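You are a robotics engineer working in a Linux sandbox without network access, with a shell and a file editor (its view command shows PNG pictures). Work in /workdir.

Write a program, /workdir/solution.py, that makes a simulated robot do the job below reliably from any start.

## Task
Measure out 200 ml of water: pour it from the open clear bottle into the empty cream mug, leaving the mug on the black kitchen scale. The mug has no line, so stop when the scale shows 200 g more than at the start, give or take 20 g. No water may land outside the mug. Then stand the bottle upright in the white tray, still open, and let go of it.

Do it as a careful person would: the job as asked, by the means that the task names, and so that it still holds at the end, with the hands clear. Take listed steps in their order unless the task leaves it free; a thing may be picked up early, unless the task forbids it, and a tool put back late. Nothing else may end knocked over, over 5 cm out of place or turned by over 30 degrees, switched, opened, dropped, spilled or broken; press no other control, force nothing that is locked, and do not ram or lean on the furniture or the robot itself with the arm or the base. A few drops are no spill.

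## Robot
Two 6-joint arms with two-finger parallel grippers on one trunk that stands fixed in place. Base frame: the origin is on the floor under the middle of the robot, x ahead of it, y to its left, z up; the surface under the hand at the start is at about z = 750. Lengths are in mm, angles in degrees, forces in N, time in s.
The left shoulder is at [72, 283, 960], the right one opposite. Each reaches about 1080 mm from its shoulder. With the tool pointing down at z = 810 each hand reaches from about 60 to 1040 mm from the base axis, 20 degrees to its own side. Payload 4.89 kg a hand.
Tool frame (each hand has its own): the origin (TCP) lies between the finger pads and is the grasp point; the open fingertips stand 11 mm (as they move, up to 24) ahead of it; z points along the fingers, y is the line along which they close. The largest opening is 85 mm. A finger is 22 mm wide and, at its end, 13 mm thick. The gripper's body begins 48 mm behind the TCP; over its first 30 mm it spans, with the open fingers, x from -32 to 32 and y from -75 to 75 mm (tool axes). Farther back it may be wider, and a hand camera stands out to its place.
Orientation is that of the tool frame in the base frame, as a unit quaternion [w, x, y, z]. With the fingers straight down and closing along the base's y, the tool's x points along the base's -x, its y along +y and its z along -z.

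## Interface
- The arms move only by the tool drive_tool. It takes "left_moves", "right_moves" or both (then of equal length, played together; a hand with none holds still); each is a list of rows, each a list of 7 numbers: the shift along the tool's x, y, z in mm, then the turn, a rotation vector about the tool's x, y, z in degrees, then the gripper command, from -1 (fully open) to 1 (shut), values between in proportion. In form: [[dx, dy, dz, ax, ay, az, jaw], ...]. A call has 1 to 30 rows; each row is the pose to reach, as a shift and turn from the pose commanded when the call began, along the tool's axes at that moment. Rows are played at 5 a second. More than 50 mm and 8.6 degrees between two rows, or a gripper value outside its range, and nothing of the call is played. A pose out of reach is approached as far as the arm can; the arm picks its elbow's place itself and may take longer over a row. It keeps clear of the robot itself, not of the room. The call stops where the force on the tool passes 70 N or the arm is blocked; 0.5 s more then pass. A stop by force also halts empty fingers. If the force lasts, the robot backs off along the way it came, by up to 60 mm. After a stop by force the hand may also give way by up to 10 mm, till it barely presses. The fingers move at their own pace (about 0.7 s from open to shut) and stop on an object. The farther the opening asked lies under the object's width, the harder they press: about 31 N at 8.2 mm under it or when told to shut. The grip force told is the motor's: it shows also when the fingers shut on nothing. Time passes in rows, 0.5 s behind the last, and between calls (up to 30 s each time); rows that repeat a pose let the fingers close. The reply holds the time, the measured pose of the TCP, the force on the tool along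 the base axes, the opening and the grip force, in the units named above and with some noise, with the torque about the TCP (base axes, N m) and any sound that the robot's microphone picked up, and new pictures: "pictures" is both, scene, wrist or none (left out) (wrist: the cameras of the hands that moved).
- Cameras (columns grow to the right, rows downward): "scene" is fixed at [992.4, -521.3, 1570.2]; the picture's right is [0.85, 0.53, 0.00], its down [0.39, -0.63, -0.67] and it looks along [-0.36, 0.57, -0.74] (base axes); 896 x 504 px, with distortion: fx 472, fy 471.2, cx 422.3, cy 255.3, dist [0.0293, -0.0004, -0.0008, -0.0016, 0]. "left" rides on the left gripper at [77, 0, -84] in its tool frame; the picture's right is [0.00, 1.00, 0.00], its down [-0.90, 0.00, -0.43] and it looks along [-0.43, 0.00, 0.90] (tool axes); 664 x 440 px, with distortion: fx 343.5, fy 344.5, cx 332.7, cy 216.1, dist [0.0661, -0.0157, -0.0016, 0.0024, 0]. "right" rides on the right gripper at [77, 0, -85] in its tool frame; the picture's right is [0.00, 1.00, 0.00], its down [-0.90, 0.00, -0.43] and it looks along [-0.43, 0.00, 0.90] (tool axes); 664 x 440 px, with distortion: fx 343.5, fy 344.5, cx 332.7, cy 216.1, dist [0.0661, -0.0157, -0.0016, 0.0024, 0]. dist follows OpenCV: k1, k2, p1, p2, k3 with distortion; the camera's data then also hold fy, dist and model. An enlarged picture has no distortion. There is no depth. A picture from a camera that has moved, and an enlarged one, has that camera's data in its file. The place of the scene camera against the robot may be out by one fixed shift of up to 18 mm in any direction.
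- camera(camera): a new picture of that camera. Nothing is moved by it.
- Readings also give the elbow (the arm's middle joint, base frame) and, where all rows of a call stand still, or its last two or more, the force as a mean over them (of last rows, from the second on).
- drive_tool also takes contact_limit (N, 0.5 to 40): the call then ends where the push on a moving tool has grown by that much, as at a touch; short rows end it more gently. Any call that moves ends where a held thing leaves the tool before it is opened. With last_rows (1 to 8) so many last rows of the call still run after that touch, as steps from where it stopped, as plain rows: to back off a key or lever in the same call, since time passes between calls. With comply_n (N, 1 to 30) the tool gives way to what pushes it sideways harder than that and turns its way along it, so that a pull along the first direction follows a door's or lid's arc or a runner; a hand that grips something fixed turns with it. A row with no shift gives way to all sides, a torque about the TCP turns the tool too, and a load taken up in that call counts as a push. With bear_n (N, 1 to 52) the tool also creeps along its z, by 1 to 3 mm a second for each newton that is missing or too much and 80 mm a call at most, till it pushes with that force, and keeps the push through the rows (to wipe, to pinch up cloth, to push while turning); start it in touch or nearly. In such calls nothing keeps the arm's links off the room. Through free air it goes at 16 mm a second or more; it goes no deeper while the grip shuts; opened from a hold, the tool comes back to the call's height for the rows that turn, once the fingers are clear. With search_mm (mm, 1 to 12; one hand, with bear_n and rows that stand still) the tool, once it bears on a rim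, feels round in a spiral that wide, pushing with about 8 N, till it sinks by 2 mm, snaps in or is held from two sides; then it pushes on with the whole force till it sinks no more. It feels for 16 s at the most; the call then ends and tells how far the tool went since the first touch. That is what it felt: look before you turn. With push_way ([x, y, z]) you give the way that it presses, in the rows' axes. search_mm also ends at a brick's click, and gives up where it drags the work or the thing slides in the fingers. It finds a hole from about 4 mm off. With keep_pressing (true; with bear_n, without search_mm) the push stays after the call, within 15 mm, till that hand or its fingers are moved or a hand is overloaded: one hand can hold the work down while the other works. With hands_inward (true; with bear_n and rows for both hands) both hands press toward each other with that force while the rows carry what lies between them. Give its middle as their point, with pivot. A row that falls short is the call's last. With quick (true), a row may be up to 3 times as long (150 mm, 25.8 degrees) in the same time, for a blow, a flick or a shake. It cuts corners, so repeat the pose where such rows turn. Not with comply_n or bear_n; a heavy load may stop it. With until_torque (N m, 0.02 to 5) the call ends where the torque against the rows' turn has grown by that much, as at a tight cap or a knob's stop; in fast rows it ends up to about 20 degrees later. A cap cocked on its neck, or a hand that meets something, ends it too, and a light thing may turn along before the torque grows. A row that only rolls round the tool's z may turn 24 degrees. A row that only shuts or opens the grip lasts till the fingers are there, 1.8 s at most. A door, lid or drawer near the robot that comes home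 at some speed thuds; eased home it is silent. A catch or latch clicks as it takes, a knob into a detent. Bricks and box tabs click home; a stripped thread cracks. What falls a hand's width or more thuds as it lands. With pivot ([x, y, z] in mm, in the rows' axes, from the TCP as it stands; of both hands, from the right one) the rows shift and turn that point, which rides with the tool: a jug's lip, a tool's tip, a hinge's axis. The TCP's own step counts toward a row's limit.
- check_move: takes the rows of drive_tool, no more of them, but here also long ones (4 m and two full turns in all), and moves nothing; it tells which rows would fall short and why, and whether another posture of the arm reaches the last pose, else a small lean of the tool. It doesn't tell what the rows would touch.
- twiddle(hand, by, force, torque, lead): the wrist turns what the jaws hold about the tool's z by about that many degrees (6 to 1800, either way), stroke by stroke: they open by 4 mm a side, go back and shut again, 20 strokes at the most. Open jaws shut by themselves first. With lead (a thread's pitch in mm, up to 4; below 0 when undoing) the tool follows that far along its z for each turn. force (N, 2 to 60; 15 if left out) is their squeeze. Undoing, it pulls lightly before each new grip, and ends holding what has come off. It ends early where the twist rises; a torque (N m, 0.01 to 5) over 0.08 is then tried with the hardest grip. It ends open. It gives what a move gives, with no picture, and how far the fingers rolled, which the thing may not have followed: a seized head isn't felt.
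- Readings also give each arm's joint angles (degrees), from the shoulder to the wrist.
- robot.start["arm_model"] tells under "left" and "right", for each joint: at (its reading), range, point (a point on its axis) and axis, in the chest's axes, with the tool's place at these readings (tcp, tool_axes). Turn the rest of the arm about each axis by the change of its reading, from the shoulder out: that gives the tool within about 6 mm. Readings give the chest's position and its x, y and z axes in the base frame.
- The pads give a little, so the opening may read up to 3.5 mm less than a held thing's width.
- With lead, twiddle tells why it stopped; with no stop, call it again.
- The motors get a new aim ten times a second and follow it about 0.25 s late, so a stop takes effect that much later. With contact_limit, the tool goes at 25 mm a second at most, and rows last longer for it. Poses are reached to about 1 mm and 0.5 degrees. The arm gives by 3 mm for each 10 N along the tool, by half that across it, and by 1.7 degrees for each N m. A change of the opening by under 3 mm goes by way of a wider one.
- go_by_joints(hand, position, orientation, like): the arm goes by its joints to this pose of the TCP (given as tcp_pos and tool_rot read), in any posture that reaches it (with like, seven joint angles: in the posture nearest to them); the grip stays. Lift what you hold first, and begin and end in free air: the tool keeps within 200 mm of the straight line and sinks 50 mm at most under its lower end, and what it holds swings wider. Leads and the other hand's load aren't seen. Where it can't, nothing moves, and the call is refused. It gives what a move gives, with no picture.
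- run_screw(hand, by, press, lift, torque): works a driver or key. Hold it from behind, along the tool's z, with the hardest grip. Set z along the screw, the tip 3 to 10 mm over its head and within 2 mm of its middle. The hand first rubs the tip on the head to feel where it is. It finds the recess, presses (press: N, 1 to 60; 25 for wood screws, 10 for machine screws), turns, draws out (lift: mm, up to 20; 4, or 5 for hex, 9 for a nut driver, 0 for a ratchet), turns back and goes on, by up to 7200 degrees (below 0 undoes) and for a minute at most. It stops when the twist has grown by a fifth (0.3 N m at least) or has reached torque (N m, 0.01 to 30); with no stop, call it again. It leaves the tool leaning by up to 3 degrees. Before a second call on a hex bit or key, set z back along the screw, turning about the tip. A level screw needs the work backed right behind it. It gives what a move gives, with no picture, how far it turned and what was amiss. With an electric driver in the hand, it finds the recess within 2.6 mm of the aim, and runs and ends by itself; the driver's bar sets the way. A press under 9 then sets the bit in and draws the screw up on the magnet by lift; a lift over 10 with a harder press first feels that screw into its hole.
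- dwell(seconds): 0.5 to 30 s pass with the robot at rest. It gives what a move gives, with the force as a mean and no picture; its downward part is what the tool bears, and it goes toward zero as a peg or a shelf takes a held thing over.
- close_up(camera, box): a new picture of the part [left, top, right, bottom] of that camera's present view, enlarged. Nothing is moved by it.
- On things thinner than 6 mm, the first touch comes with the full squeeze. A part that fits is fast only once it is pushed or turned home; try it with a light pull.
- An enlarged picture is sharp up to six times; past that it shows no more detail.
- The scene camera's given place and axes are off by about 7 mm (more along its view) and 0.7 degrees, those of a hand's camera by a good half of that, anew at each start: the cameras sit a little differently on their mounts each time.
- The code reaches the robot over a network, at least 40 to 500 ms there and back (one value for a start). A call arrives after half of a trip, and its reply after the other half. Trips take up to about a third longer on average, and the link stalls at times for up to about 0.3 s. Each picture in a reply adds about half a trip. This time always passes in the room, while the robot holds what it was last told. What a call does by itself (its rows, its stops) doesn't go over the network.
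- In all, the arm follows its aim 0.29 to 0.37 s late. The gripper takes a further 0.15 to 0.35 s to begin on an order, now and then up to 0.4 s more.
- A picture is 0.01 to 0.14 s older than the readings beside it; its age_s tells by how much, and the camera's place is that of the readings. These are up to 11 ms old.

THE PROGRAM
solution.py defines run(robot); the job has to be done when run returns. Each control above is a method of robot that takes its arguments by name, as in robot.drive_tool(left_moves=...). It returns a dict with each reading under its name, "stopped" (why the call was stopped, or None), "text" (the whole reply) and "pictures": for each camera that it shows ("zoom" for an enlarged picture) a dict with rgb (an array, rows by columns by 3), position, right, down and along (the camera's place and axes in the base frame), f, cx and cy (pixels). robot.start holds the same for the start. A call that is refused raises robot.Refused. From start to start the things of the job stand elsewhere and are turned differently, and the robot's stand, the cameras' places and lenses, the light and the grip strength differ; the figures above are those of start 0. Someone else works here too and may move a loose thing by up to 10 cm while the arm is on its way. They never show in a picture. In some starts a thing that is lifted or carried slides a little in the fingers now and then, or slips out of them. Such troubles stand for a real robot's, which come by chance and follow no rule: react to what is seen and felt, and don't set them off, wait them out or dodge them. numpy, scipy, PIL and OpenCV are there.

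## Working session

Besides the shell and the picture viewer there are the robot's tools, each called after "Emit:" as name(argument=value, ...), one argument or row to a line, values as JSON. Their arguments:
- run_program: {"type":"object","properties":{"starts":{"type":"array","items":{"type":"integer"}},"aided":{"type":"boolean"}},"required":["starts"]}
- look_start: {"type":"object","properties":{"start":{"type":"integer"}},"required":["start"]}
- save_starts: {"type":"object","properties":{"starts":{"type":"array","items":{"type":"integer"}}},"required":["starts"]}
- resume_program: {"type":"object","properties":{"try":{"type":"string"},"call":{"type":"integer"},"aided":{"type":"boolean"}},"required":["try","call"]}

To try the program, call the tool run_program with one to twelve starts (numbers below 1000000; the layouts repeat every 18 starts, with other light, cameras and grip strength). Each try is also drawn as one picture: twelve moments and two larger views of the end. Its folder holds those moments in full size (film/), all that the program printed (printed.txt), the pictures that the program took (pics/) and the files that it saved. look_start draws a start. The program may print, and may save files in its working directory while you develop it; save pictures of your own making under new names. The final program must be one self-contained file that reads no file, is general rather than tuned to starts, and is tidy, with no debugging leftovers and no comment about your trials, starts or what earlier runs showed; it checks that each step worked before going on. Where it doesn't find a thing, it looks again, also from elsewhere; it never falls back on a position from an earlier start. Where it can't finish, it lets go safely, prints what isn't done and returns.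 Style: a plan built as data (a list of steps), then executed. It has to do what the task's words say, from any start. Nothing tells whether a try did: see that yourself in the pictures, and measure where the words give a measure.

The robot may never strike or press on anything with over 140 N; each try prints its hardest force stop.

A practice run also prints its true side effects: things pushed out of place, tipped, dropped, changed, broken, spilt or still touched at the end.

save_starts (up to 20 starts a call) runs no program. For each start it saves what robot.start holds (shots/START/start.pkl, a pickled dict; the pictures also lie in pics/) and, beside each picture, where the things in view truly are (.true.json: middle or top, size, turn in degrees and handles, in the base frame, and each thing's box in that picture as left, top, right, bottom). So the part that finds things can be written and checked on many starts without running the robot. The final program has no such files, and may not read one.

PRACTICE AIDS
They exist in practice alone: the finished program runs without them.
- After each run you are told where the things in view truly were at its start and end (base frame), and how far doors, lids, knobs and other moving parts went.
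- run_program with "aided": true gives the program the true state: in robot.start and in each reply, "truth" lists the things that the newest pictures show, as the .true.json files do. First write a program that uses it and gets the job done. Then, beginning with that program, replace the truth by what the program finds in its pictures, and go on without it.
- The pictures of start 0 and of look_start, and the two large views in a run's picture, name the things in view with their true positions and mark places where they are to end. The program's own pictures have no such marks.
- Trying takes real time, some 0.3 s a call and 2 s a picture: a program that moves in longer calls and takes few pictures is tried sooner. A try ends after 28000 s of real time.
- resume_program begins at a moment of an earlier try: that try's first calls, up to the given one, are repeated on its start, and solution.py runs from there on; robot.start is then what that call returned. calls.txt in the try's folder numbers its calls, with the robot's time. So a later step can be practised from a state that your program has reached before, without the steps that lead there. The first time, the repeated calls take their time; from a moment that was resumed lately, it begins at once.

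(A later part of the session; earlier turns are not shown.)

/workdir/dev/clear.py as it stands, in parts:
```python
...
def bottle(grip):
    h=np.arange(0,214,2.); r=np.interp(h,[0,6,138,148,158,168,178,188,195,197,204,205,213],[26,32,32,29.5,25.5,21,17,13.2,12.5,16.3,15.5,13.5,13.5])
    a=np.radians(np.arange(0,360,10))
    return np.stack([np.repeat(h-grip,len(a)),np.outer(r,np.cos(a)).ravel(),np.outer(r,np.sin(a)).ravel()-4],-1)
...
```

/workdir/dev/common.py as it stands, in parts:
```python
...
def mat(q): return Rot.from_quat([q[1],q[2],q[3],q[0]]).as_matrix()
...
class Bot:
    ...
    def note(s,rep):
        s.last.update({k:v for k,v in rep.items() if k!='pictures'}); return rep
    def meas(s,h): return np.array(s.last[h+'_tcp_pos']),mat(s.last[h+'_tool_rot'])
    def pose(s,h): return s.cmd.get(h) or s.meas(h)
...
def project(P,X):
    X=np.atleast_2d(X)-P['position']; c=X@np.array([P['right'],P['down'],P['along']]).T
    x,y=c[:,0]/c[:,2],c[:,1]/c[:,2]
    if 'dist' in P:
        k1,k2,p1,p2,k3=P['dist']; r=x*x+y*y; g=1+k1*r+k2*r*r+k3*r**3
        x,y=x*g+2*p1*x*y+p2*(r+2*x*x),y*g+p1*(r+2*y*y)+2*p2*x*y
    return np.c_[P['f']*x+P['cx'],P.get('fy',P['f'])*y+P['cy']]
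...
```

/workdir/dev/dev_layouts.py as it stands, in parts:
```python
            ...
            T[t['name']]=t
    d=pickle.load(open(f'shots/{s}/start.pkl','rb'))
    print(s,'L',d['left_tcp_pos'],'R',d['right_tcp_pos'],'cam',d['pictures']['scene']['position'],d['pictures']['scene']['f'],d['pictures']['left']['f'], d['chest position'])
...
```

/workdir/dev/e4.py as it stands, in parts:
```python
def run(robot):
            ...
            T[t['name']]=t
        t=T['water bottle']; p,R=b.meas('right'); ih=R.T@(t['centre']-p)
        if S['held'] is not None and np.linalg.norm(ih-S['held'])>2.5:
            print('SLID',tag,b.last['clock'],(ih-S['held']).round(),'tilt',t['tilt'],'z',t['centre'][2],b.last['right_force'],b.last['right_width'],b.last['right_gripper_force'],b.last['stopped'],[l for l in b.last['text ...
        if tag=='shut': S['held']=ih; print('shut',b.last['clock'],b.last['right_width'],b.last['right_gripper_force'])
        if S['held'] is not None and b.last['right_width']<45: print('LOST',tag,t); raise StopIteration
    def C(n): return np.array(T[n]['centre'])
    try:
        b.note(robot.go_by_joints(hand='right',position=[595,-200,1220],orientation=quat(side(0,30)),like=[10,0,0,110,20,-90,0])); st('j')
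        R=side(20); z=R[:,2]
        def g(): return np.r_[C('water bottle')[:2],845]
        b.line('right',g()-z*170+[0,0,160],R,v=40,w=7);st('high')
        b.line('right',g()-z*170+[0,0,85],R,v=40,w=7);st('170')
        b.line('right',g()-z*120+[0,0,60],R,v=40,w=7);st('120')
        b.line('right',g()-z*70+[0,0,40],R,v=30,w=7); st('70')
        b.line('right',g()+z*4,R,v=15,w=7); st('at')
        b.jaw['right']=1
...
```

View /workdir/pics/m.png

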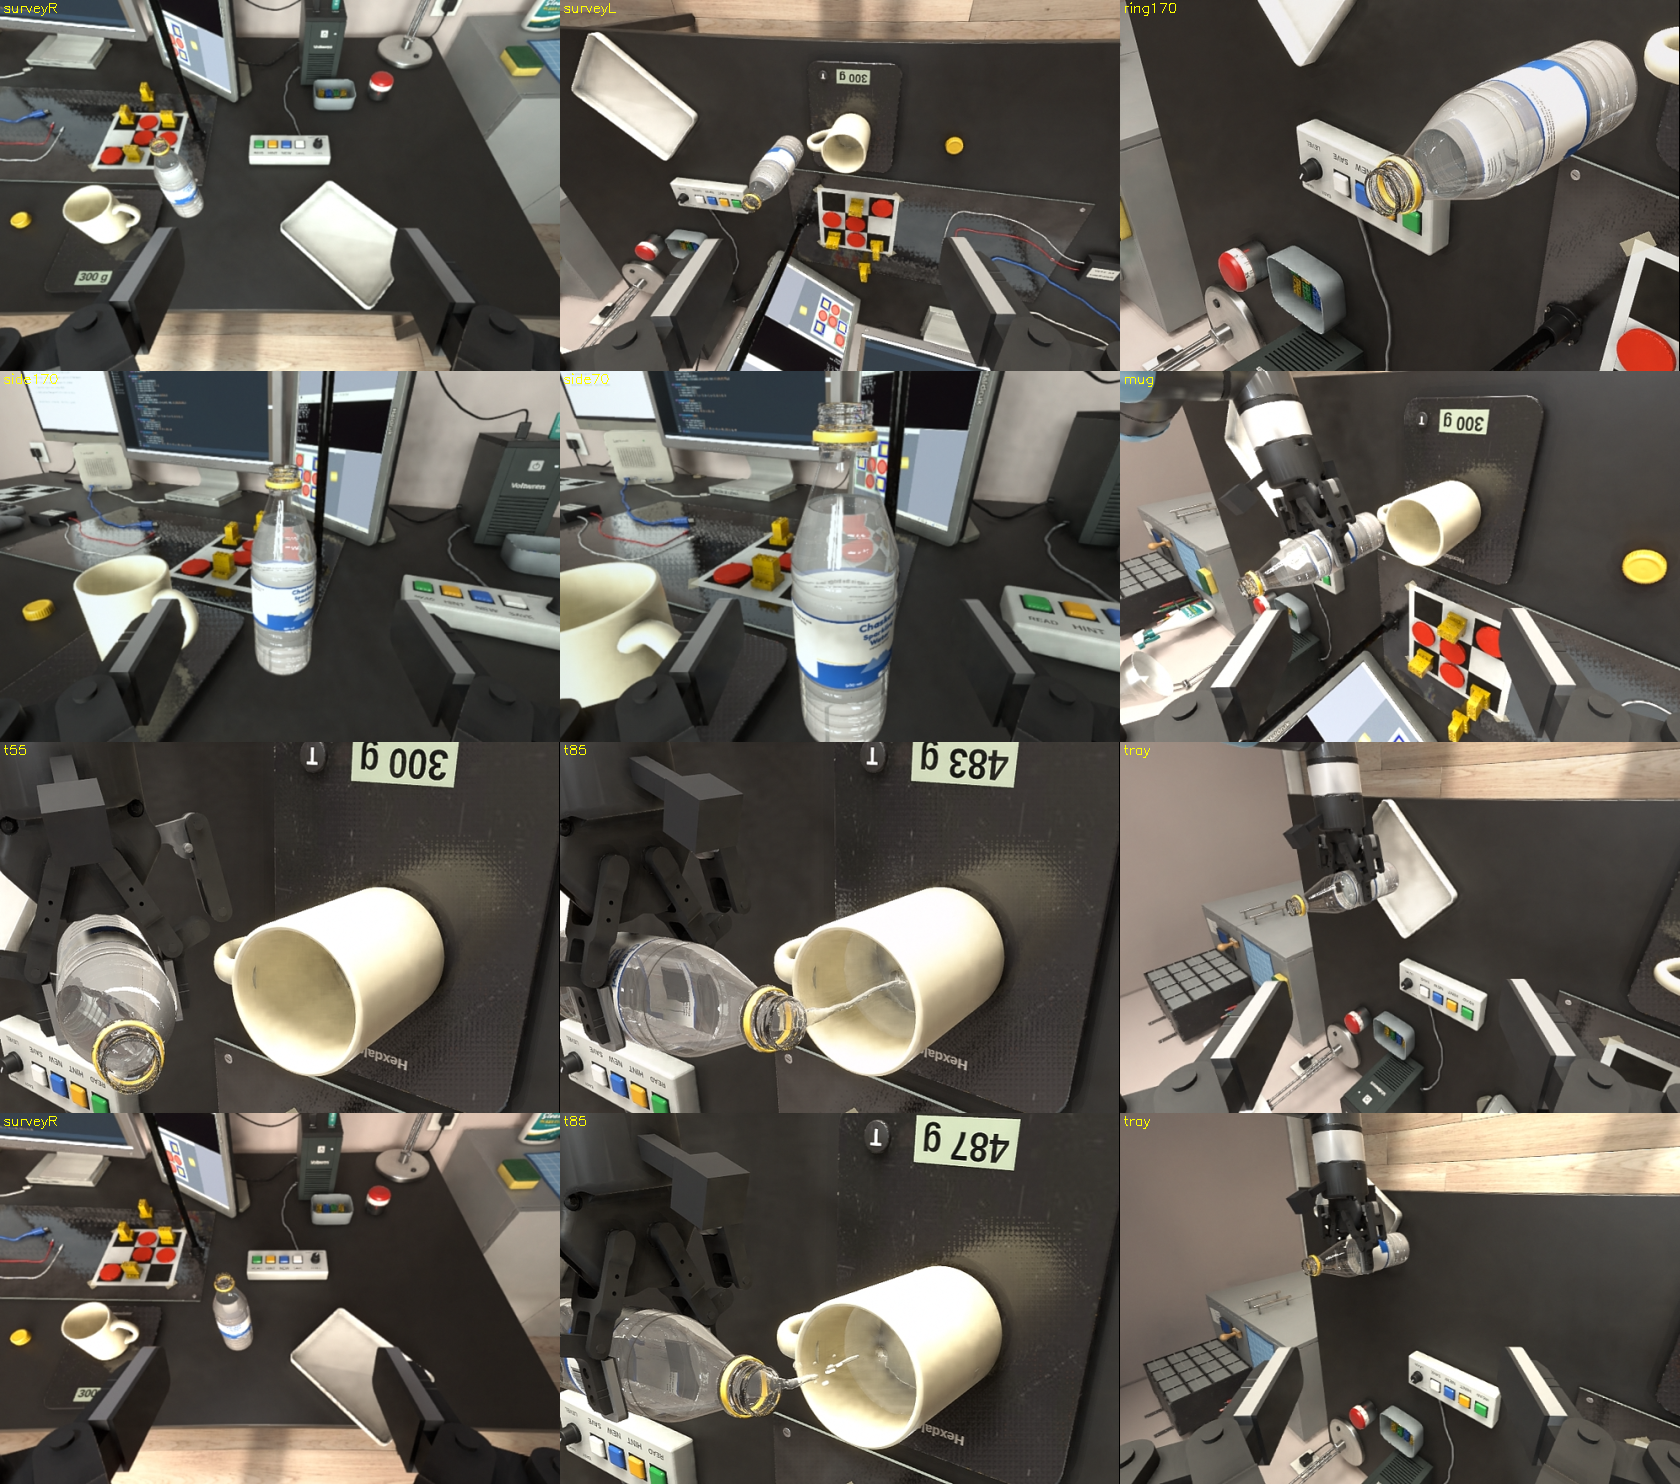

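```bash
cd /workdir; cat > dev/meas.py <<'E'
import sys; sys.path.insert(0,'dev')
from common import *
def ortho(P,o,e1,e2,a,b,S):
    A,B=np.meshgrid(np.arange(*a,1/S),np.arange(*b,1/S)); X=np.array(o)+A[...,None]*np.array(e1)+B[...,None]*np.array(e2)
    uv=project(P,X.reshape(-1,3)).reshape(*A.shape,2).astype(np.float32)
    im=cv2.remap(np.ascontiguousarray(P['rgb'][...,::-1]),uv[...,0],uv[...,1],cv2.INTER_CUBIC)
    im=(255*(im/255.)**.55).astype(np.uint8)
    for x in range(a[0]//20*20,a[1],20):
        cv2.putText(im,str(x),(int((x-a[0])*S),12),0,.35,(0,255,0))
        for y in range(b[0]//20*20,b[1],20):
            cv2.circle(im,(int((x-a[0])*S),int((y-b[0])*S)),1,(0,0,255),-1)
            if x==a[0]//20*20+20: cv2.putText(im,str(y),(0,int((y-b[0])*S)),0,.35,(0,255,0))
    return im
ims=[]
for s,h in ((15,'left'),(4,'left'),(4,'right')):
    d=pickle.load(open(f'shots/{s}/start.pkl','rb')); P=d['pictures']['scene']; p=np.array(d[h+'_tcp_pos']); R=mat(d[h+'_tool_rot'])
    ims.append(ortho(P,p,R[:,0],R[:,2],(-100,140),(-200,60),1.8))
P,_=pickle.load(open('runs/003_start1/d16.pkl','rb'))
im=ortho(P,[724,250,768],[0,-1,0],[-1,0,0],(-60,60),(-30,30),4)
c=np.zeros((ims[0].shape[0],im.shape[1],3),np.uint8); c[:im.shape[0]]=im
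cv2.imwrite('pics/m.png',np.hstack(ims+[c]))
E
python3 dev/meas.py
```

```text
(no output)
```

View /workdir/pics/m.png

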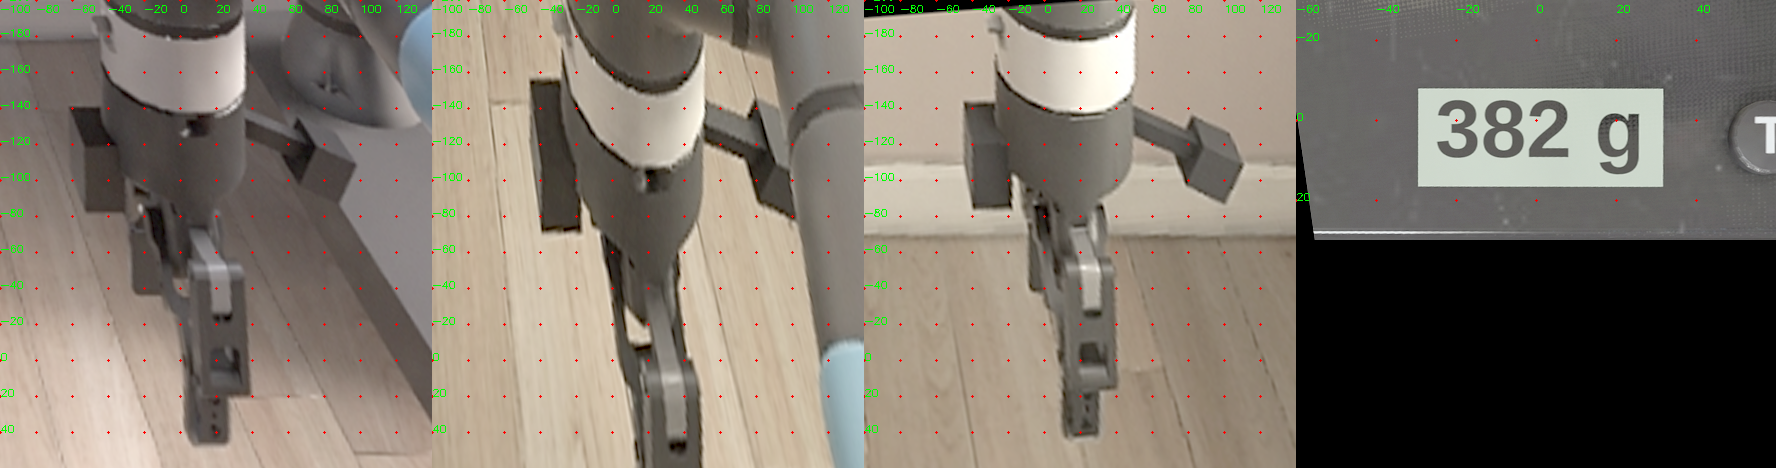

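```bash
cd /workdir; cat > dev/part1.py <<'E'
"""Pour 200 g of water into the mug on the scale, then stand the bottle in the tray.

The right hand takes the bottle from the side and tips it about its lip. The left hand's camera
is the watcher: it finds the things, follows the yellow ring on the bottle's neck (which tells
how the bottle lies in the fingers) and reads the scale. Lengths are in mm, angles in degrees.
"""
import itertools

import cv2
import numpy as np
from scipy.spatial.transform import Rotation

UP = np.array([0.0, 0.0, 1.0])
DESK = 750.0
REACHED = ((560.0, 1080.0), (-560.0, 440.0))  # x and y range of the desk that is searched

# The bottle: outline as (height, radius), and the height of the ring and of the mouth.
BOTTLE = np.array([(0, 27), (6, 32), (138, 32), (158, 25.5), (188, 13.2), (195, 12.5),
                   (197, 16.3), (203, 15.5), (205, 13.5), (213, 13.5)])
RING_HEIGHT, RING_RADIUS = 200.0, 15.3
LIP = np.array([13.0, -11.5, 0.0])  # from the ring, in the bottle's axes (x up, y right, z ahead)
LABEL_BAND = 62.0  # height of the blue band at the label's lower edge

SCALE_TOP = DESK + 18
DISPLAY = (61.0, 24.5)
MUG_RADIUS, MUG_RIM = 39.0, SCALE_TOP + 95
TRAY, TRAY_FLOOR, TRAY_RIM = (170.0, 230.0), DESK + 4, DESK + 22

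# The display's digits, one cell of DIGIT_PITCH each, in four shades of ink.
DIGIT_PITCH = 11.3
DIGIT_ART = """
@@ART@@
"""


class Trouble(Exception):
    """A step cannot go on."""


# ---------------------------------------------------------------------------------- geometry

def unit(vectors):
    return vectors / np.linalg.norm(vectors, axis=-1, keepdims=True)


def turn(axis, degrees):
    return Rotation.from_euler(axis, degrees, degrees=True).as_matrix()


def level_tool(heading):
    """Tool axes with the fingers level along a heading and the hand's camera on top."""
    ahead = turn("z", heading)[:, 0]
    return np.column_stack([UP, np.cross(ahead, UP), ahead])


def at_height(xy, z):
    return np.array([xy[0], xy[1], z])


def grid(*axes):
    return np.stack(np.meshgrid(*axes, indexing="ij"), -1).reshape(-1, len(axes))


def gripper_boxes(opening):
    """Boxes (x, y and z ranges in the tool frame) that hold the fingers, wrist and camera."""
    pad = opening / 2
    sides = [((-12, 12), (pad, pad + 15), (-20, 22)),
             ((-14, 14), (pad - 5, pad + 25), (-32, -10)),
             ((-16, 16), (10, 60 + 0.18 * opening), (-90, -32))]
    mirrored = [(x, (-y[1], -y[0]), z) for x, y, z in sides]
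    return sides + mirrored + [((-32, 32), (-40, 40), (-80, -48)),
                               ((-57, 45), (-45, 45), (-290, -80)),
                               ((45, 102), (-20, 20), (-135, -80))]


def gripper_points(opening):
    return np.vstack([grid(*[np.linspace(a, b, min(7, int((b - a) / 8) + 2)) for a, b in box])
                      for box in gripper_boxes(opening)])


def bottle_points():
    """The bottle's skin, from the ring, in the bottle's axes."""
    height, angle = grid(np.r_[np.arange(0, 195, 6.0), 197, 203, 213],
                         np.radians(np.arange(0, 360, 15))).T
    radius = np.interp(height, *BOTTLE.T)
    return np.column_stack([height - RING_HEIGHT, radius * np.cos(angle), radius * np.sin(angle)])


def gap_to_mug(points, mug):
    """Least distance of the points from the mug, whichever way its handle may be turned."""
    out, z = np.linalg.norm(points[..., :2] - mug, axis=-1), points[..., 2]
    body = np.hypot(np.maximum(out - MUG_RADIUS, 0), np.maximum(z - MUG_RIM, 0))
    handle = np.hypot(np.maximum(out - 50, 0), np.maximum(z - (MUG_RIM - 35), 0)) - 27
    return np.minimum(body, handle).min(-1)


def meet(rays, z):
    """The place at height z that lies nearest to the rays, each given by two points."""
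    rows, wanted = [], []
    for eye, point in rays:
        way = unit(point - eye)
        across = np.eye(3) - np.outer(way, way)
        rows.append(across[:, :2])
        wanted.append(across @ (eye - z * UP))
    return np.linalg.lstsq(np.vstack(rows), np.concatenate(wanted), rcond=None)[0]


# ------------------------------------------------------------------------------------ vision

class View:
    """A picture with its camera: looks up colour measures at points of the room."""

    def __init__(self, picture):
        self.eye = np.array(picture["position"], float)
        self.axes = np.array([picture["right"], picture["down"], picture["along"]], float)
        self.focal = np.array([picture["f"], picture.get("fy", picture["f"])])
        self.centre = np.array([picture["cx"], picture["cy"]])
        self.lens = picture.get("dist", np.zeros(5))
        red, green, blue = np.moveaxis(np.asarray(picture["rgb"], np.float32), 2, 0)
        peak = np.maximum(np.maximum(red, green), blue) + 25
        self.light = (red + green + blue) / 3
        self.yellow = (np.minimum(red, green) - blue) / peak
        self.blue = (blue - red) / peak
        self.free = np.ones(self.light.shape, np.float32)

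    def pixels(self, points):
        local = (points - self.eye) @ self.axes.T
        depth = np.maximum(local[..., 2], 1.0)
        x, y = (np.clip(local[..., i] / depth, -2, 2) for i in (0, 1))
        k1, k2, p1, p2, _ = self.lens
        r2 = x * x + y * y
        gain = 1 + r2 * (k1 + r2 * k2 * (r2 < 3))
        bent = np.stack([x * gain + 2 * p1 * x * y + p2 * (r2 + 2 * x * x),
                         y * gain + 2 * p2 * x * y + p1 * (r2 + 2 * y * y)], -1)
        return bent * self.focal + self.centre

    def sample(self, measure, points):
        """A measure at an array (rows, columns, 3) of points; 0 outside the picture."""
        maps = self.pixels(points).astype(np.float32)
        return np.vstack([cv2.remap(measure, maps[i:i + 30000], None, cv2.INTER_LINEAR)
                          for i in range(0, len(maps), 30000)])

    def hide(self, points):
        """Marks what a convex body with these corners covers."""
        hull = cv2.convexHull(np.round(self.pixels(points)).astype(np.int32))
        cv2.fillConvexPoly(self.free, hull, 0)

    def sheet(self, measure, middle, right, size, step):
        """A measure on a level sheet of this size, seen from above; also the sheet's points."""
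        across, down = (np.arange(-s / 2 + step / 2, s / 2, step) for s in size)
        points = middle + across[None, :, None] * right + down[:, None, None] * np.cross(right, UP)
        return self.sample(measure, points), points


def climb(score, origin, plane, spans, steps):
    """The best point of a plane (two directions from origin), on finer and finer grids."""
    for step in steps:
        offsets = grid(*[step * np.arange(-(s // step), s // step + 1) for s in spans])
        points = origin + offsets @ plane
        values = score(points)
        origin, spans = points[values.argmax()], (2 * step, 2 * step)
    return origin, float(values.max())


LEVEL = np.eye(3)[:2]


def spokes(view, centres, axis, degrees):
    """For each centre, unit vectors round the axis; angle 0 faces the camera."""
    facing = view.eye - centres
    facing = unit(facing - np.outer(facing @ axis, axis))[:, None]
    angle = np.radians(degrees)[None, :, None]
    return np.cos(angle) * facing + np.sin(angle) * np.cross(axis, facing)


def ring_score(view, centres, axis=UP):
    """How well a thin yellow ring of the neck's size shows round each of the centres."""
    ways = spokes(view, centres, axis, np.linspace(-105, 105, 13))
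    on, outside, inside = (view.sample(view.yellow, centres[:, None] + radius * ways + rise * axis)
                           for radius, rise in ((RING_RADIUS, 0), (19, -5), (10, 6)))
    on = np.clip(on - 0.7 * outside - 0.3 * inside, -0.1, 0.6)
    return 0.5 * on.mean(1) + 0.5 * np.sort(on, 1)[:, :7].mean(1)


def label_score(view, centres):
    """How well the label's blue band shows under each ring centre of a standing bottle."""
    ways = spokes(view, centres, UP, np.linspace(-60, 60, 7))
    bands = [view.sample(view.blue, centres[:, None] + 32 * ways + (height - RING_HEIGHT) * UP)
             for height in (LABEL_BAND - 18, LABEL_BAND - 4, LABEL_BAND, LABEL_BAND + 4)]
    return np.clip(np.max(bands[1:], 0) - bands[0], 0, 0.3).mean(1)


def find_standing_ring(view, near, spans):
    """The ring of an upright bottle, at the height of near and within spans of it, or None."""
    rough, _ = climb(lambda c: ring_score(view, c) + 0.7 * label_score(view, c),
                     near, LEVEL, spans, (3,))
    ring, score = climb(lambda c: ring_score(view, c), rough, LEVEL, (6, 6), (1.5, 0.5))
    return ring if score > 0.13 else None


def find_ring_in_plane(view, near, axis, other_way, spans):
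    """The ring in the plane through near that holds the bottle's axis, or None."""
    ring, score = climb(lambda c: ring_score(view, c, axis), near, np.array([axis, other_way]),
                        spans, (2, 0.5))
    return ring if score > 0.13 else None


def mug_score(view, centres, margin):
    """How well the outline of a bright mug, with its rim round each centre, shows."""
    far, near = np.linspace(95, 265, 12), np.linspace(-70, 70, 7)
    flank = np.linspace(-75, -10, 4)
    ways = spokes(view, centres, UP, np.r_[far, near, [95] * 4, [-95] * 4])
    drop = np.r_[[0] * 12, [-91] * 7, flank, flank][None, :, None] * UP
    inner, outer = (view.sample(view.light, centres[:, None] + drop + (MUG_RADIUS + d) * ways)
                    for d in (-margin, margin))
    inside = view.sample(view.yellow, centres[:, None] + drop + (MUG_RADIUS - 8) * ways)
    contrast = np.clip((inner - outer) / (inner + outer + 60), -0.1, 0.5)
    return contrast.mean(1) * (inside.mean(1) < 0.35)


def find_mug(view, near, spans):
    """The middle of the mug's rim, or None."""
    rough, score = climb(lambda c: mug_score(view, c, 4), at_height(near, MUG_RIM),
                         LEVEL, spans, (4, 2))
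    rim, _ = climb(lambda c: mug_score(view, c, 1.5), rough, LEVEL, (6, 6), (1, 0.5))
    return rim[:2] if score > 0.3 else None


def find_tray(view, near, size):
    """The tray as (middle, turn): a white rectangle with dark desk around it; or None."""
    step, middle = 4.0, at_height(near, (DESK + TRAY_RIM) / 2 + 4)
    light, points = view.sheet(view.light, middle, LEVEL[0], size, step)
    seen = (view.sheet(view.free, middle, LEVEL[0], size, step)[0] > 0.99).astype(np.float32)
    if seen.sum() < 2000:
        return None
    dark = np.percentile(light[seen > 0], 25)
    white = np.clip((light - dark - 25) / 50, 0, 1).astype(np.float32) * seen
    offsets = grid(*[np.arange(-42, 43) * step] * 2)[:, ::-1] * [1, -1]
    best = (0.55, None)
    for angle in range(0, 180, 5):
        beyond = (np.abs(offsets @ turn("z", angle)[:2, :2]) - np.array(TRAY) / 2).max(1)
        shares = []
        for part in (beyond < -4, (beyond > 4) & (beyond < 24)):
            kernel = (part / part.sum()).reshape(85, 85).astype(np.float32)
            share, known = (cv2.filter2D(image, -1, kernel, borderType=cv2.BORDER_CONSTANT)
                            for image in (white, seen))
            shares.append((share + 0.05) / (known + 0.1))
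        score = shares[0] - shares[1]
        spot = np.unravel_index(score.argmax(), score.shape)
        if score[spot] > best[0]:
            best = (score[spot], (points[spot][:2], angle))
    return best[1]


def find_display(view, mug):
    """The scale's display beside the mug as (middle, direction of reading), or None."""
    step = 0.75
    light, points = view.sheet(view.light, at_height(mug, SCALE_TOP), LEVEL[0], (320, 320), step)
    best = (0.25, None)
    for threshold in (70, 100, 130, 160):
        outlines, _ = cv2.findContours((light > threshold).astype(np.uint8),
                                       cv2.RETR_LIST, cv2.CHAIN_APPROX_SIMPLE)
        for outline in (o for o in outlines if cv2.contourArea(o) * step ** 2 > 900):
            (column, row), sides, angle = cv2.minAreaRect(outline)
            misfit = (np.abs(np.log(np.sort(sides)[::-1] * step / DISPLAY)).sum()
                      + 1 - cv2.contourArea(outline) / np.prod(sides))
            if misfit < best[0]:
                middle = points[0, 0] + step * np.array([column, -row, 0])
                right = turn("z", -angle - 90 * (sides[0] < sides[1]))[:, 0]
                toward_mug = np.cross(UP, right)[:2] @ (mug - middle[:2])
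                best = (misfit, (middle, right * np.sign(toward_mug)))
    return best[1]


def digit_cells(view, middle, right):
    """The ink of each digit on the display, at 3 px a mm, with a margin of 1.3 mm around it."""
    light, _ = view.sheet(view.light, middle, right, (DISPLAY[0] - 3, DISPLAY[1] - 3), 1 / 3)
    dark, bright = np.percentile(light, (3, 80))
    ink = np.clip((bright - light) / max(bright - dark, 1), 0, 1).astype(np.float32)
    columns = np.flatnonzero((ink > 0.55).sum(0) > 3)
    if bright - dark < 30 or len(columns) < 30:
        return []
    unit_width, pitch = 3 * 16.8, 3 * DIGIT_PITCH
    count = int(round((columns[-1] - columns[0] - unit_width) / pitch))
    padded = cv2.copyMakeBorder(ink, 4, 4, 40, 40, cv2.BORDER_CONSTANT, value=0)
    starts = [int(round(columns[-1] + 40 - unit_width - (count - i) * pitch)) for i in range(count)]
    return [padded[1:60, start - 5:start + 39] for start in starts]


def digit_shapes():
    rows = DIGIT_ART.strip("\n").split("\n")
    ink = np.array([[".-+#".index(c) for c in row.replace(" ", "")] for row in rows], np.float32)
    return [cv2.resize(shape, None, fx=3, fy=3, interpolation=cv2.INTER_CUBIC)
            for shape in np.hsplit(ink, 10)]


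def read_display(view, mug):
    """The grams that the scale shows, or None where they cannot be read for sure."""
    display = find_display(view, mug)
    text = ""
    for cell in digit_cells(view, *display) if display else []:
        fits = [cv2.matchTemplate(cell, shape, cv2.TM_CCOEFF_NORMED).max()
                for shape in digit_shapes()]
        second, first = np.sort(fits)[-2:]
        if first < 0.8 or first - second < 0.03:
            return None
        text += str(int(np.argmax(fits)))
    return int(text) if text else None
E
cat > dev/mkart.py <<'E'
import pickle,numpy as np,cv2
exec(open('/workdir/dev/part1.py').read())
vals=[300]*6+[303,315,323,330,339,349,361,373,378,380,382,383,385,386,393,405,415,425,434,438,439,440,442,442,443,443,443]
acc={d:[] for d in range(10)}
for k,v in enumerate(vals):
    V=View(pickle.load(open(f'/workdir/runs/003_start1/d{k:02d}.pkl','rb'))[0])
    d=find_display(V,np.array([828,250.]))
    cells=digit_cells(V,*d)
    assert len(cells)==3
    for c,ch in zip(cells,str(v)): acc[int(ch)].append(c)
print(d)
M=[np.mean(acc[d],0) for d in range(10)]
cv2.imwrite('/workdir/pics/m.png',cv2.resize(255-255*np.hstack(M),None,fx=3,fy=3).astype(np.uint8))
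T=[cv2.resize(m[6:54,5:38],(11,16),interpolation=cv2.INTER_AREA) for m in M]
art='\n'.join(' '.join(''.join('.-+#'[int(round(3*min(1,x*1.05)))] for x in t[r]) for t in T) for r in range(16))
print(art); open('/workdir/dev/art.txt','w').write(art)
E
python3 dev/mkart.py
```

```text
(array([719.75, 248.75, 768.  ]), array([ 2.22044605e-16, -1.00000000e+00, -0.00000000e+00]))
....+++-... ....-++-... ...-+++-... ...-+++-... ......-++-. .-++++++++. ....-++-... .---------- ...--++-... ...--++-...
..-######.. ...+###+... ..+######-. ..+######-. .....-###-. .-########- ...######-. .#########+ ..+######-. ..+#####+..
..###-+##+. .-#####+... .-###++###. .+###++###. .....####-. .-##+-----. ..###++###. .+++++++##+ .-##+--###- .+###++##+.
.+##-..+##. .-#+-##+... .###...+##- .###...+##- ....+#+##-. .+##-...... .-##-..-#+- .......-##- .+##...-##+ .###...+##-
.+##...-##- .--..##+... .---...-##- .---...-##- ...-##-##-. .+##....... .+##....... .......##+. .+##...-##+ .##+...-##-
.##+...-##+ .....##+... .......+##- .......+##. ...##--##-. .+##-+++-.. .##+.---... ......+##.. .+##-..+##- .##+...-##+
.##+....##+ .....##+... ......-###. ....++###-. ..+#+.-##-. .+#######+. .##++####-. .....-##-.. ..+##++##-. .###...-##+
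.##+....##+ .....##+... .....+###-. ....+###-.. .-##..-##-. .+###++###- .####++###- .....##+... ..-#####+-. .+##+--###+
.##+....##+ .....##+... ....+###-.. ....+++##+. .##-..-##-. .---...-##+ .###-..-##+ ....-##-... .-##+--+##- .-#####+##+
.##+...-##+ .....##+... ...+##+.... .......+##- +##---+##+- ........### .###....##+ ....###.... .###....##+ ...+++--##+
.+##...-##- .....##+... ..+##+..... .---...-##+ +########## ........### .###....##+ ...-##+.... -##+....### .......-##-
.+##-..+##. .....##+... .+##+...... -##+...-##+ -++++++##++ .##+...-##+ .+##-..-##+ ...+##-.... .##+....### .-++...+##-
..###-+##+. .----##+--- .###++++++- .###+-+###- ......-##-. .+##+-+###- .-###--###- ...+##-.... .+##-..+##+ .+##+-+##+.
..-######.. .+######### -#########+ .-#######+. ......-##-. ..#######+. ..-######+. ...###..... .-#######+. ..#######..
...-+++-... .-+++++++++ .+++++++++- ...+++++-.. .......++-. ...-++++-.. ...-++#+-.. ...+++..... ...-+##+-.. ...++#++...
........... ........... ........... ........... ........... ........... ........... ........... ........... ...........
```

```bash
cd /workdir && ls && ls dev runs && cat dev/part1.py
```

```text
dev
pics
runs
shots
solution.py
start0
dev:
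art.txt
clear.py
common.py
dev_layouts.py
e1.py
e2.py
e3.py
e4.py
kin.py
meas.py
mkart.py
mont.py
part1.py
pk2png.py
prof.py
vol.py

runs:
002_start1
003_start1
004_start11
004_start17
004_start2
004_start3
005_start10
005_start11
005_start12
005_start13
005_start14
005_start2
005_start4
005_start5
005_start6
005_start7
005_start8
005_start9
"""Pour 200 g of water into the mug on the scale, then stand the bottle in the tray.

The right hand takes the bottle from the side and tips it about its lip. The left hand's camera
is the watcher: it finds the things, follows the yellow ring on the bottle's neck (which tells
how the bottle lies in the fingers) and reads the scale. Lengths are in mm, angles in degrees.
"""
import itertools

import cv2
import numpy as np
from scipy.spatial.transform import Rotation

UP = np.array([0.0, 0.0, 1.0])
DESK = 750.0
REACHED = ((560.0, 1080.0), (-560.0, 440.0))  # x and y range of the desk that is searched

# The bottle: outline as (height, radius), and the height of the ring and of the mouth.
BOTTLE = np.array([(0, 27), (6, 32), (138, 32), (158, 25.5), (188, 13.2), (195, 12.5),
                   (197, 16.3), (203, 15.5), (205, 13.5), (213, 13.5)])
RING_HEIGHT, RING_RADIUS = 200.0, 15.3
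LIP = np.array([13.0, -11.5, 0.0])  # from the ring, in the bottle's axes (x up, y right, z ahead)
LABEL_BAND = 62.0  # height of the blue band at the label's lower edge

SCALE_TOP = DESK + 18
DISPLAY = (61.0, 24.5)
MUG_RADIUS, MUG_RIM = 39.0, SCALE_TOP + 95
TRAY, TRAY_FLOOR, TRAY_RIM = (170.0, 230.0), DESK + 4, DESK + 22

# The display's digits, one cell of DIGIT_PITCH each, in four shades of ink.
DIGIT_PITCH = 11.3
DIGIT_ART = """
@@ART@@
"""


class Trouble(Exception):
    """A step cannot go on."""


# ---------------------------------------------------------------------------------- geometry

def unit(vectors):
    return vectors / np.linalg.norm(vectors, axis=-1, keepdims=True)


def turn(axis, degrees):
    return Rotation.from_euler(axis, degrees, degrees=True).as_matrix()


def level_tool(heading):
    """Tool axes with the fingers level along a heading and the hand's camera on top."""
    ahead = turn("z", heading)[:, 0]
    return np.column_stack([UP, np.cross(ahead, UP), ahead])


def at_height(xy, z):
    return np.array([xy[0], xy[1], z])


def grid(*axes):
    return np.stack(np.meshgrid(*axes, indexing="ij"), -1).reshape(-1, len(axes))


def gripper_boxes(opening):
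    """Boxes (x, y and z ranges in the tool frame) that hold the fingers, wrist and camera."""
    pad = opening / 2
    sides = [((-12, 12), (pad, pad + 15), (-20, 22)),
             ((-14, 14), (pad - 5, pad + 25), (-32, -10)),
             ((-16, 16), (10, 60 + 0.18 * opening), (-90, -32))]
    mirrored = [(x, (-y[1], -y[0]), z) for x, y, z in sides]
    return sides + mirrored + [((-32, 32), (-40, 40), (-80, -48)),
                               ((-57, 45), (-45, 45), (-290, -80)),
                               ((45, 102), (-20, 20), (-135, -80))]


def gripper_points(opening):
    return np.vstack([grid(*[np.linspace(a, b, min(7, int((b - a) / 8) + 2)) for a, b in box])
                      for box in gripper_boxes(opening)])


def bottle_points():
    """The bottle's skin, from the ring, in the bottle's axes."""
    height, angle = grid(np.r_[np.arange(0, 195, 6.0), 197, 203, 213],
                         np.radians(np.arange(0, 360, 15))).T
    radius = np.interp(height, *BOTTLE.T)
    return np.column_stack([height - RING_HEIGHT, radius * np.cos(angle), radius * np.sin(angle)])


def gap_to_mug(points, mug):
    """Least distance of the points from the mug, whichever way its handle may be turned."""
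    out, z = np.linalg.norm(points[..., :2] - mug, axis=-1), points[..., 2]
    body = np.hypot(np.maximum(out - MUG_RADIUS, 0), np.maximum(z - MUG_RIM, 0))
    handle = np.hypot(np.maximum(out - 50, 0), np.maximum(z - (MUG_RIM - 35), 0)) - 27
    return np.minimum(body, handle).min(-1)


def meet(rays, z):
    """The place at height z that lies nearest to the rays, each given by two points."""
    rows, wanted = [], []
    for eye, point in rays:
        way = unit(point - eye)
        across = np.eye(3) - np.outer(way, way)
        rows.append(across[:, :2])
        wanted.append(across @ (eye - z * UP))
    return np.linalg.lstsq(np.vstack(rows), np.concatenate(wanted), rcond=None)[0]


# ------------------------------------------------------------------------------------ vision

class View:
    """A picture with its camera: looks up colour measures at points of the room."""

    def __init__(self, picture):
        self.eye = np.array(picture["position"], float)
        self.axes = np.array([picture["right"], picture["down"], picture["along"]], float)
        self.focal = np.array([picture["f"], picture.get("fy", picture["f"])])
        self.centre = np.array([picture["cx"], picture["cy"]])
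        self.lens = picture.get("dist", np.zeros(5))
        red, green, blue = np.moveaxis(np.asarray(picture["rgb"], np.float32), 2, 0)
        peak = np.maximum(np.maximum(red, green), blue) + 25
        self.light = (red + green + blue) / 3
        self.yellow = (np.minimum(red, green) - blue) / peak
        self.blue = (blue - red) / peak
        self.free = np.ones(self.light.shape, np.float32)

    def pixels(self, points):
        local = (points - self.eye) @ self.axes.T
        depth = np.maximum(local[..., 2], 1.0)
        x, y = (np.clip(local[..., i] / depth, -2, 2) for i in (0, 1))
        k1, k2, p1, p2, _ = self.lens
        r2 = x * x + y * y
        gain = 1 + r2 * (k1 + r2 * k2 * (r2 < 3))
        bent = np.stack([x * gain + 2 * p1 * x * y + p2 * (r2 + 2 * x * x),
                         y * gain + 2 * p2 * x * y + p1 * (r2 + 2 * y * y)], -1)
        return bent * self.focal + self.centre

    def sample(self, measure, points):
        """A measure at an array (rows, columns, 3) of points; 0 outside the picture."""
        maps = self.pixels(points).astype(np.float32)
        return np.vstack([cv2.remap(measure, maps[i:i + 30000], None, cv2.INTER_LINEAR)
                          for i in range(0, len(maps), 30000)])

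    def hide(self, points):
        """Marks what a convex body with these corners covers."""
        hull = cv2.convexHull(np.round(self.pixels(points)).astype(np.int32))
        cv2.fillConvexPoly(self.free, hull, 0)

    def sheet(self, measure, middle, right, size, step):
        """A measure on a level sheet of this size, seen from above; also the sheet's points."""
        across, down = (np.arange(-s / 2 + step / 2, s / 2, step) for s in size)
        points = middle + across[None, :, None] * right + down[:, None, None] * np.cross(right, UP)
        return self.sample(measure, points), points


def climb(score, origin, plane, spans, steps):
    """The best point of a plane (two directions from origin), on finer and finer grids."""
    for step in steps:
        offsets = grid(*[step * np.arange(-(s // step), s // step + 1) for s in spans])
        points = origin + offsets @ plane
        values = score(points)
        origin, spans = points[values.argmax()], (2 * step, 2 * step)
    return origin, float(values.max())


LEVEL = np.eye(3)[:2]


def spokes(view, centres, axis, degrees):
    """For each centre, unit vectors round the axis; angle 0 faces the camera."""
    facing = view.eye - centres
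    facing = unit(facing - np.outer(facing @ axis, axis))[:, None]
    angle = np.radians(degrees)[None, :, None]
    return np.cos(angle) * facing + np.sin(angle) * np.cross(axis, facing)


def ring_score(view, centres, axis=UP):
    """How well a thin yellow ring of the neck's size shows round each of the centres."""
    ways = spokes(view, centres, axis, np.linspace(-105, 105, 13))
    on, outside, inside = (view.sample(view.yellow, centres[:, None] + radius * ways + rise * axis)
                           for radius, rise in ((RING_RADIUS, 0), (19, -5), (10, 6)))
    on = np.clip(on - 0.7 * outside - 0.3 * inside, -0.1, 0.6)
    return 0.5 * on.mean(1) + 0.5 * np.sort(on, 1)[:, :7].mean(1)


def label_score(view, centres):
    """How well the label's blue band shows under each ring centre of a standing bottle."""
    ways = spokes(view, centres, UP, np.linspace(-60, 60, 7))
    bands = [view.sample(view.blue, centres[:, None] + 32 * ways + (height - RING_HEIGHT) * UP)
             for height in (LABEL_BAND - 18, LABEL_BAND - 4, LABEL_BAND, LABEL_BAND + 4)]
    return np.clip(np.max(bands[1:], 0) - bands[0], 0, 0.3).mean(1)


def find_standing_ring(view, near, spans):
    """The ring of an upright bottle, at the height of near and within spans of it, or None."""
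    rough, _ = climb(lambda c: ring_score(view, c) + 0.7 * label_score(view, c),
                     near, LEVEL, spans, (3,))
    ring, score = climb(lambda c: ring_score(view, c), rough, LEVEL, (6, 6), (1.5, 0.5))
    return ring if score > 0.13 else None


def find_ring_in_plane(view, near, axis, other_way, spans):
    """The ring in the plane through near that holds the bottle's axis, or None."""
    ring, score = climb(lambda c: ring_score(view, c, axis), near, np.array([axis, other_way]),
                        spans, (2, 0.5))
    return ring if score > 0.13 else None


def mug_score(view, centres, margin):
    """How well the outline of a bright mug, with its rim round each centre, shows."""
    far, near = np.linspace(95, 265, 12), np.linspace(-70, 70, 7)
    flank = np.linspace(-75, -10, 4)
    ways = spokes(view, centres, UP, np.r_[far, near, [95] * 4, [-95] * 4])
    drop = np.r_[[0] * 12, [-91] * 7, flank, flank][None, :, None] * UP
    inner, outer = (view.sample(view.light, centres[:, None] + drop + (MUG_RADIUS + d) * ways)
                    for d in (-margin, margin))
    inside = view.sample(view.yellow, centres[:, None] + drop + (MUG_RADIUS - 8) * ways)
    contrast = np.clip((inner - outer) / (inner + outer + 60), -0.1, 0.5)
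    return contrast.mean(1) * (inside.mean(1) < 0.35)


def find_mug(view, near, spans):
    """The middle of the mug's rim, or None."""
    rough, score = climb(lambda c: mug_score(view, c, 4), at_height(near, MUG_RIM),
                         LEVEL, spans, (4, 2))
    rim, _ = climb(lambda c: mug_score(view, c, 1.5), rough, LEVEL, (6, 6), (1, 0.5))
    return rim[:2] if score > 0.3 else None


def find_tray(view, near, size):
    """The tray as (middle, turn): a white rectangle with dark desk around it; or None."""
    step, middle = 4.0, at_height(near, (DESK + TRAY_RIM) / 2 + 4)
    light, points = view.sheet(view.light, middle, LEVEL[0], size, step)
    seen = (view.sheet(view.free, middle, LEVEL[0], size, step)[0] > 0.99).astype(np.float32)
    if seen.sum() < 2000:
        return None
    dark = np.percentile(light[seen > 0], 25)
    white = np.clip((light - dark - 25) / 50, 0, 1).astype(np.float32) * seen
    offsets = grid(*[np.arange(-42, 43) * step] * 2)[:, ::-1] * [1, -1]
    best = (0.55, None)
    for angle in range(0, 180, 5):
        beyond = (np.abs(offsets @ turn("z", angle)[:2, :2]) - np.array(TRAY) / 2).max(1)
        shares = []
        for part in (beyond < -4, (beyond > 4) & (beyond < 24)):
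            kernel = (part / part.sum()).reshape(85, 85).astype(np.float32)
            share, known = (cv2.filter2D(image, -1, kernel, borderType=cv2.BORDER_CONSTANT)
                            for image in (white, seen))
            shares.append((share + 0.05) / (known + 0.1))
        score = shares[0] - shares[1]
        spot = np.unravel_index(score.argmax(), score.shape)
        if score[spot] > best[0]:
            best = (score[spot], (points[spot][:2], angle))
    return best[1]


def find_display(view, mug):
    """The scale's display beside the mug as (middle, direction of reading), or None."""
    step = 0.75
    light, points = view.sheet(view.light, at_height(mug, SCALE_TOP), LEVEL[0], (320, 320), step)
    best = (0.25, None)
    for threshold in (70, 100, 130, 160):
        outlines, _ = cv2.findContours((light > threshold).astype(np.uint8),
                                       cv2.RETR_LIST, cv2.CHAIN_APPROX_SIMPLE)
        for outline in (o for o in outlines if cv2.contourArea(o) * step ** 2 > 900):
            (column, row), sides, angle = cv2.minAreaRect(outline)
            misfit = (np.abs(np.log(np.sort(sides)[::-1] * step / DISPLAY)).sum()
                      + 1 - cv2.contourArea(outline) / np.prod(sides))
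            if misfit < best[0]:
                middle = points[0, 0] + step * np.array([column, -row, 0])
                right = turn("z", -angle - 90 * (sides[0] < sides[1]))[:, 0]
                toward_mug = np.cross(UP, right)[:2] @ (mug - middle[:2])
                best = (misfit, (middle, right * np.sign(toward_mug)))
    return best[1]


def digit_cells(view, middle, right):
    """The ink of each digit on the display, at 3 px a mm, with a margin of 1.3 mm around it."""
    light, _ = view.sheet(view.light, middle, right, (DISPLAY[0] - 3, DISPLAY[1] - 3), 1 / 3)
    dark, bright = np.percentile(light, (3, 80))
    ink = np.clip((bright - light) / max(bright - dark, 1), 0, 1).astype(np.float32)
    columns = np.flatnonzero((ink > 0.55).sum(0) > 3)
    if bright - dark < 30 or len(columns) < 30:
        return []
    unit_width, pitch = 3 * 16.8, 3 * DIGIT_PITCH
    count = int(round((columns[-1] - columns[0] - unit_width) / pitch))
    padded = cv2.copyMakeBorder(ink, 4, 4, 40, 40, cv2.BORDER_CONSTANT, value=0)
    starts = [int(round(columns[-1] + 40 - unit_width - (count - i) * pitch)) for i in range(count)]
    return [padded[1:60, start - 5:start + 39] for start in starts]


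def digit_shapes():
    rows = DIGIT_ART.strip("\n").split("\n")
    ink = np.array([[".-+#".index(c) for c in row.replace(" ", "")] for row in rows], np.float32)
    return [cv2.resize(shape, None, fx=3, fy=3, interpolation=cv2.INTER_CUBIC)
            for shape in np.hsplit(ink, 10)]


def read_display(view, mug):
    """The grams that the scale shows, or None where they cannot be read for sure."""
    display = find_display(view, mug)
    text = ""
    for cell in digit_cells(view, *display) if display else []:
        fits = [cv2.matchTemplate(cell, shape, cv2.TM_CCOEFF_NORMED).max()
                for shape in digit_shapes()]
        second, first = np.sort(fits)[-2:]
        if first < 0.8 or first - second < 0.03:
            return None
        text += str(int(np.argmax(fits)))
    return int(text) if text else None
```

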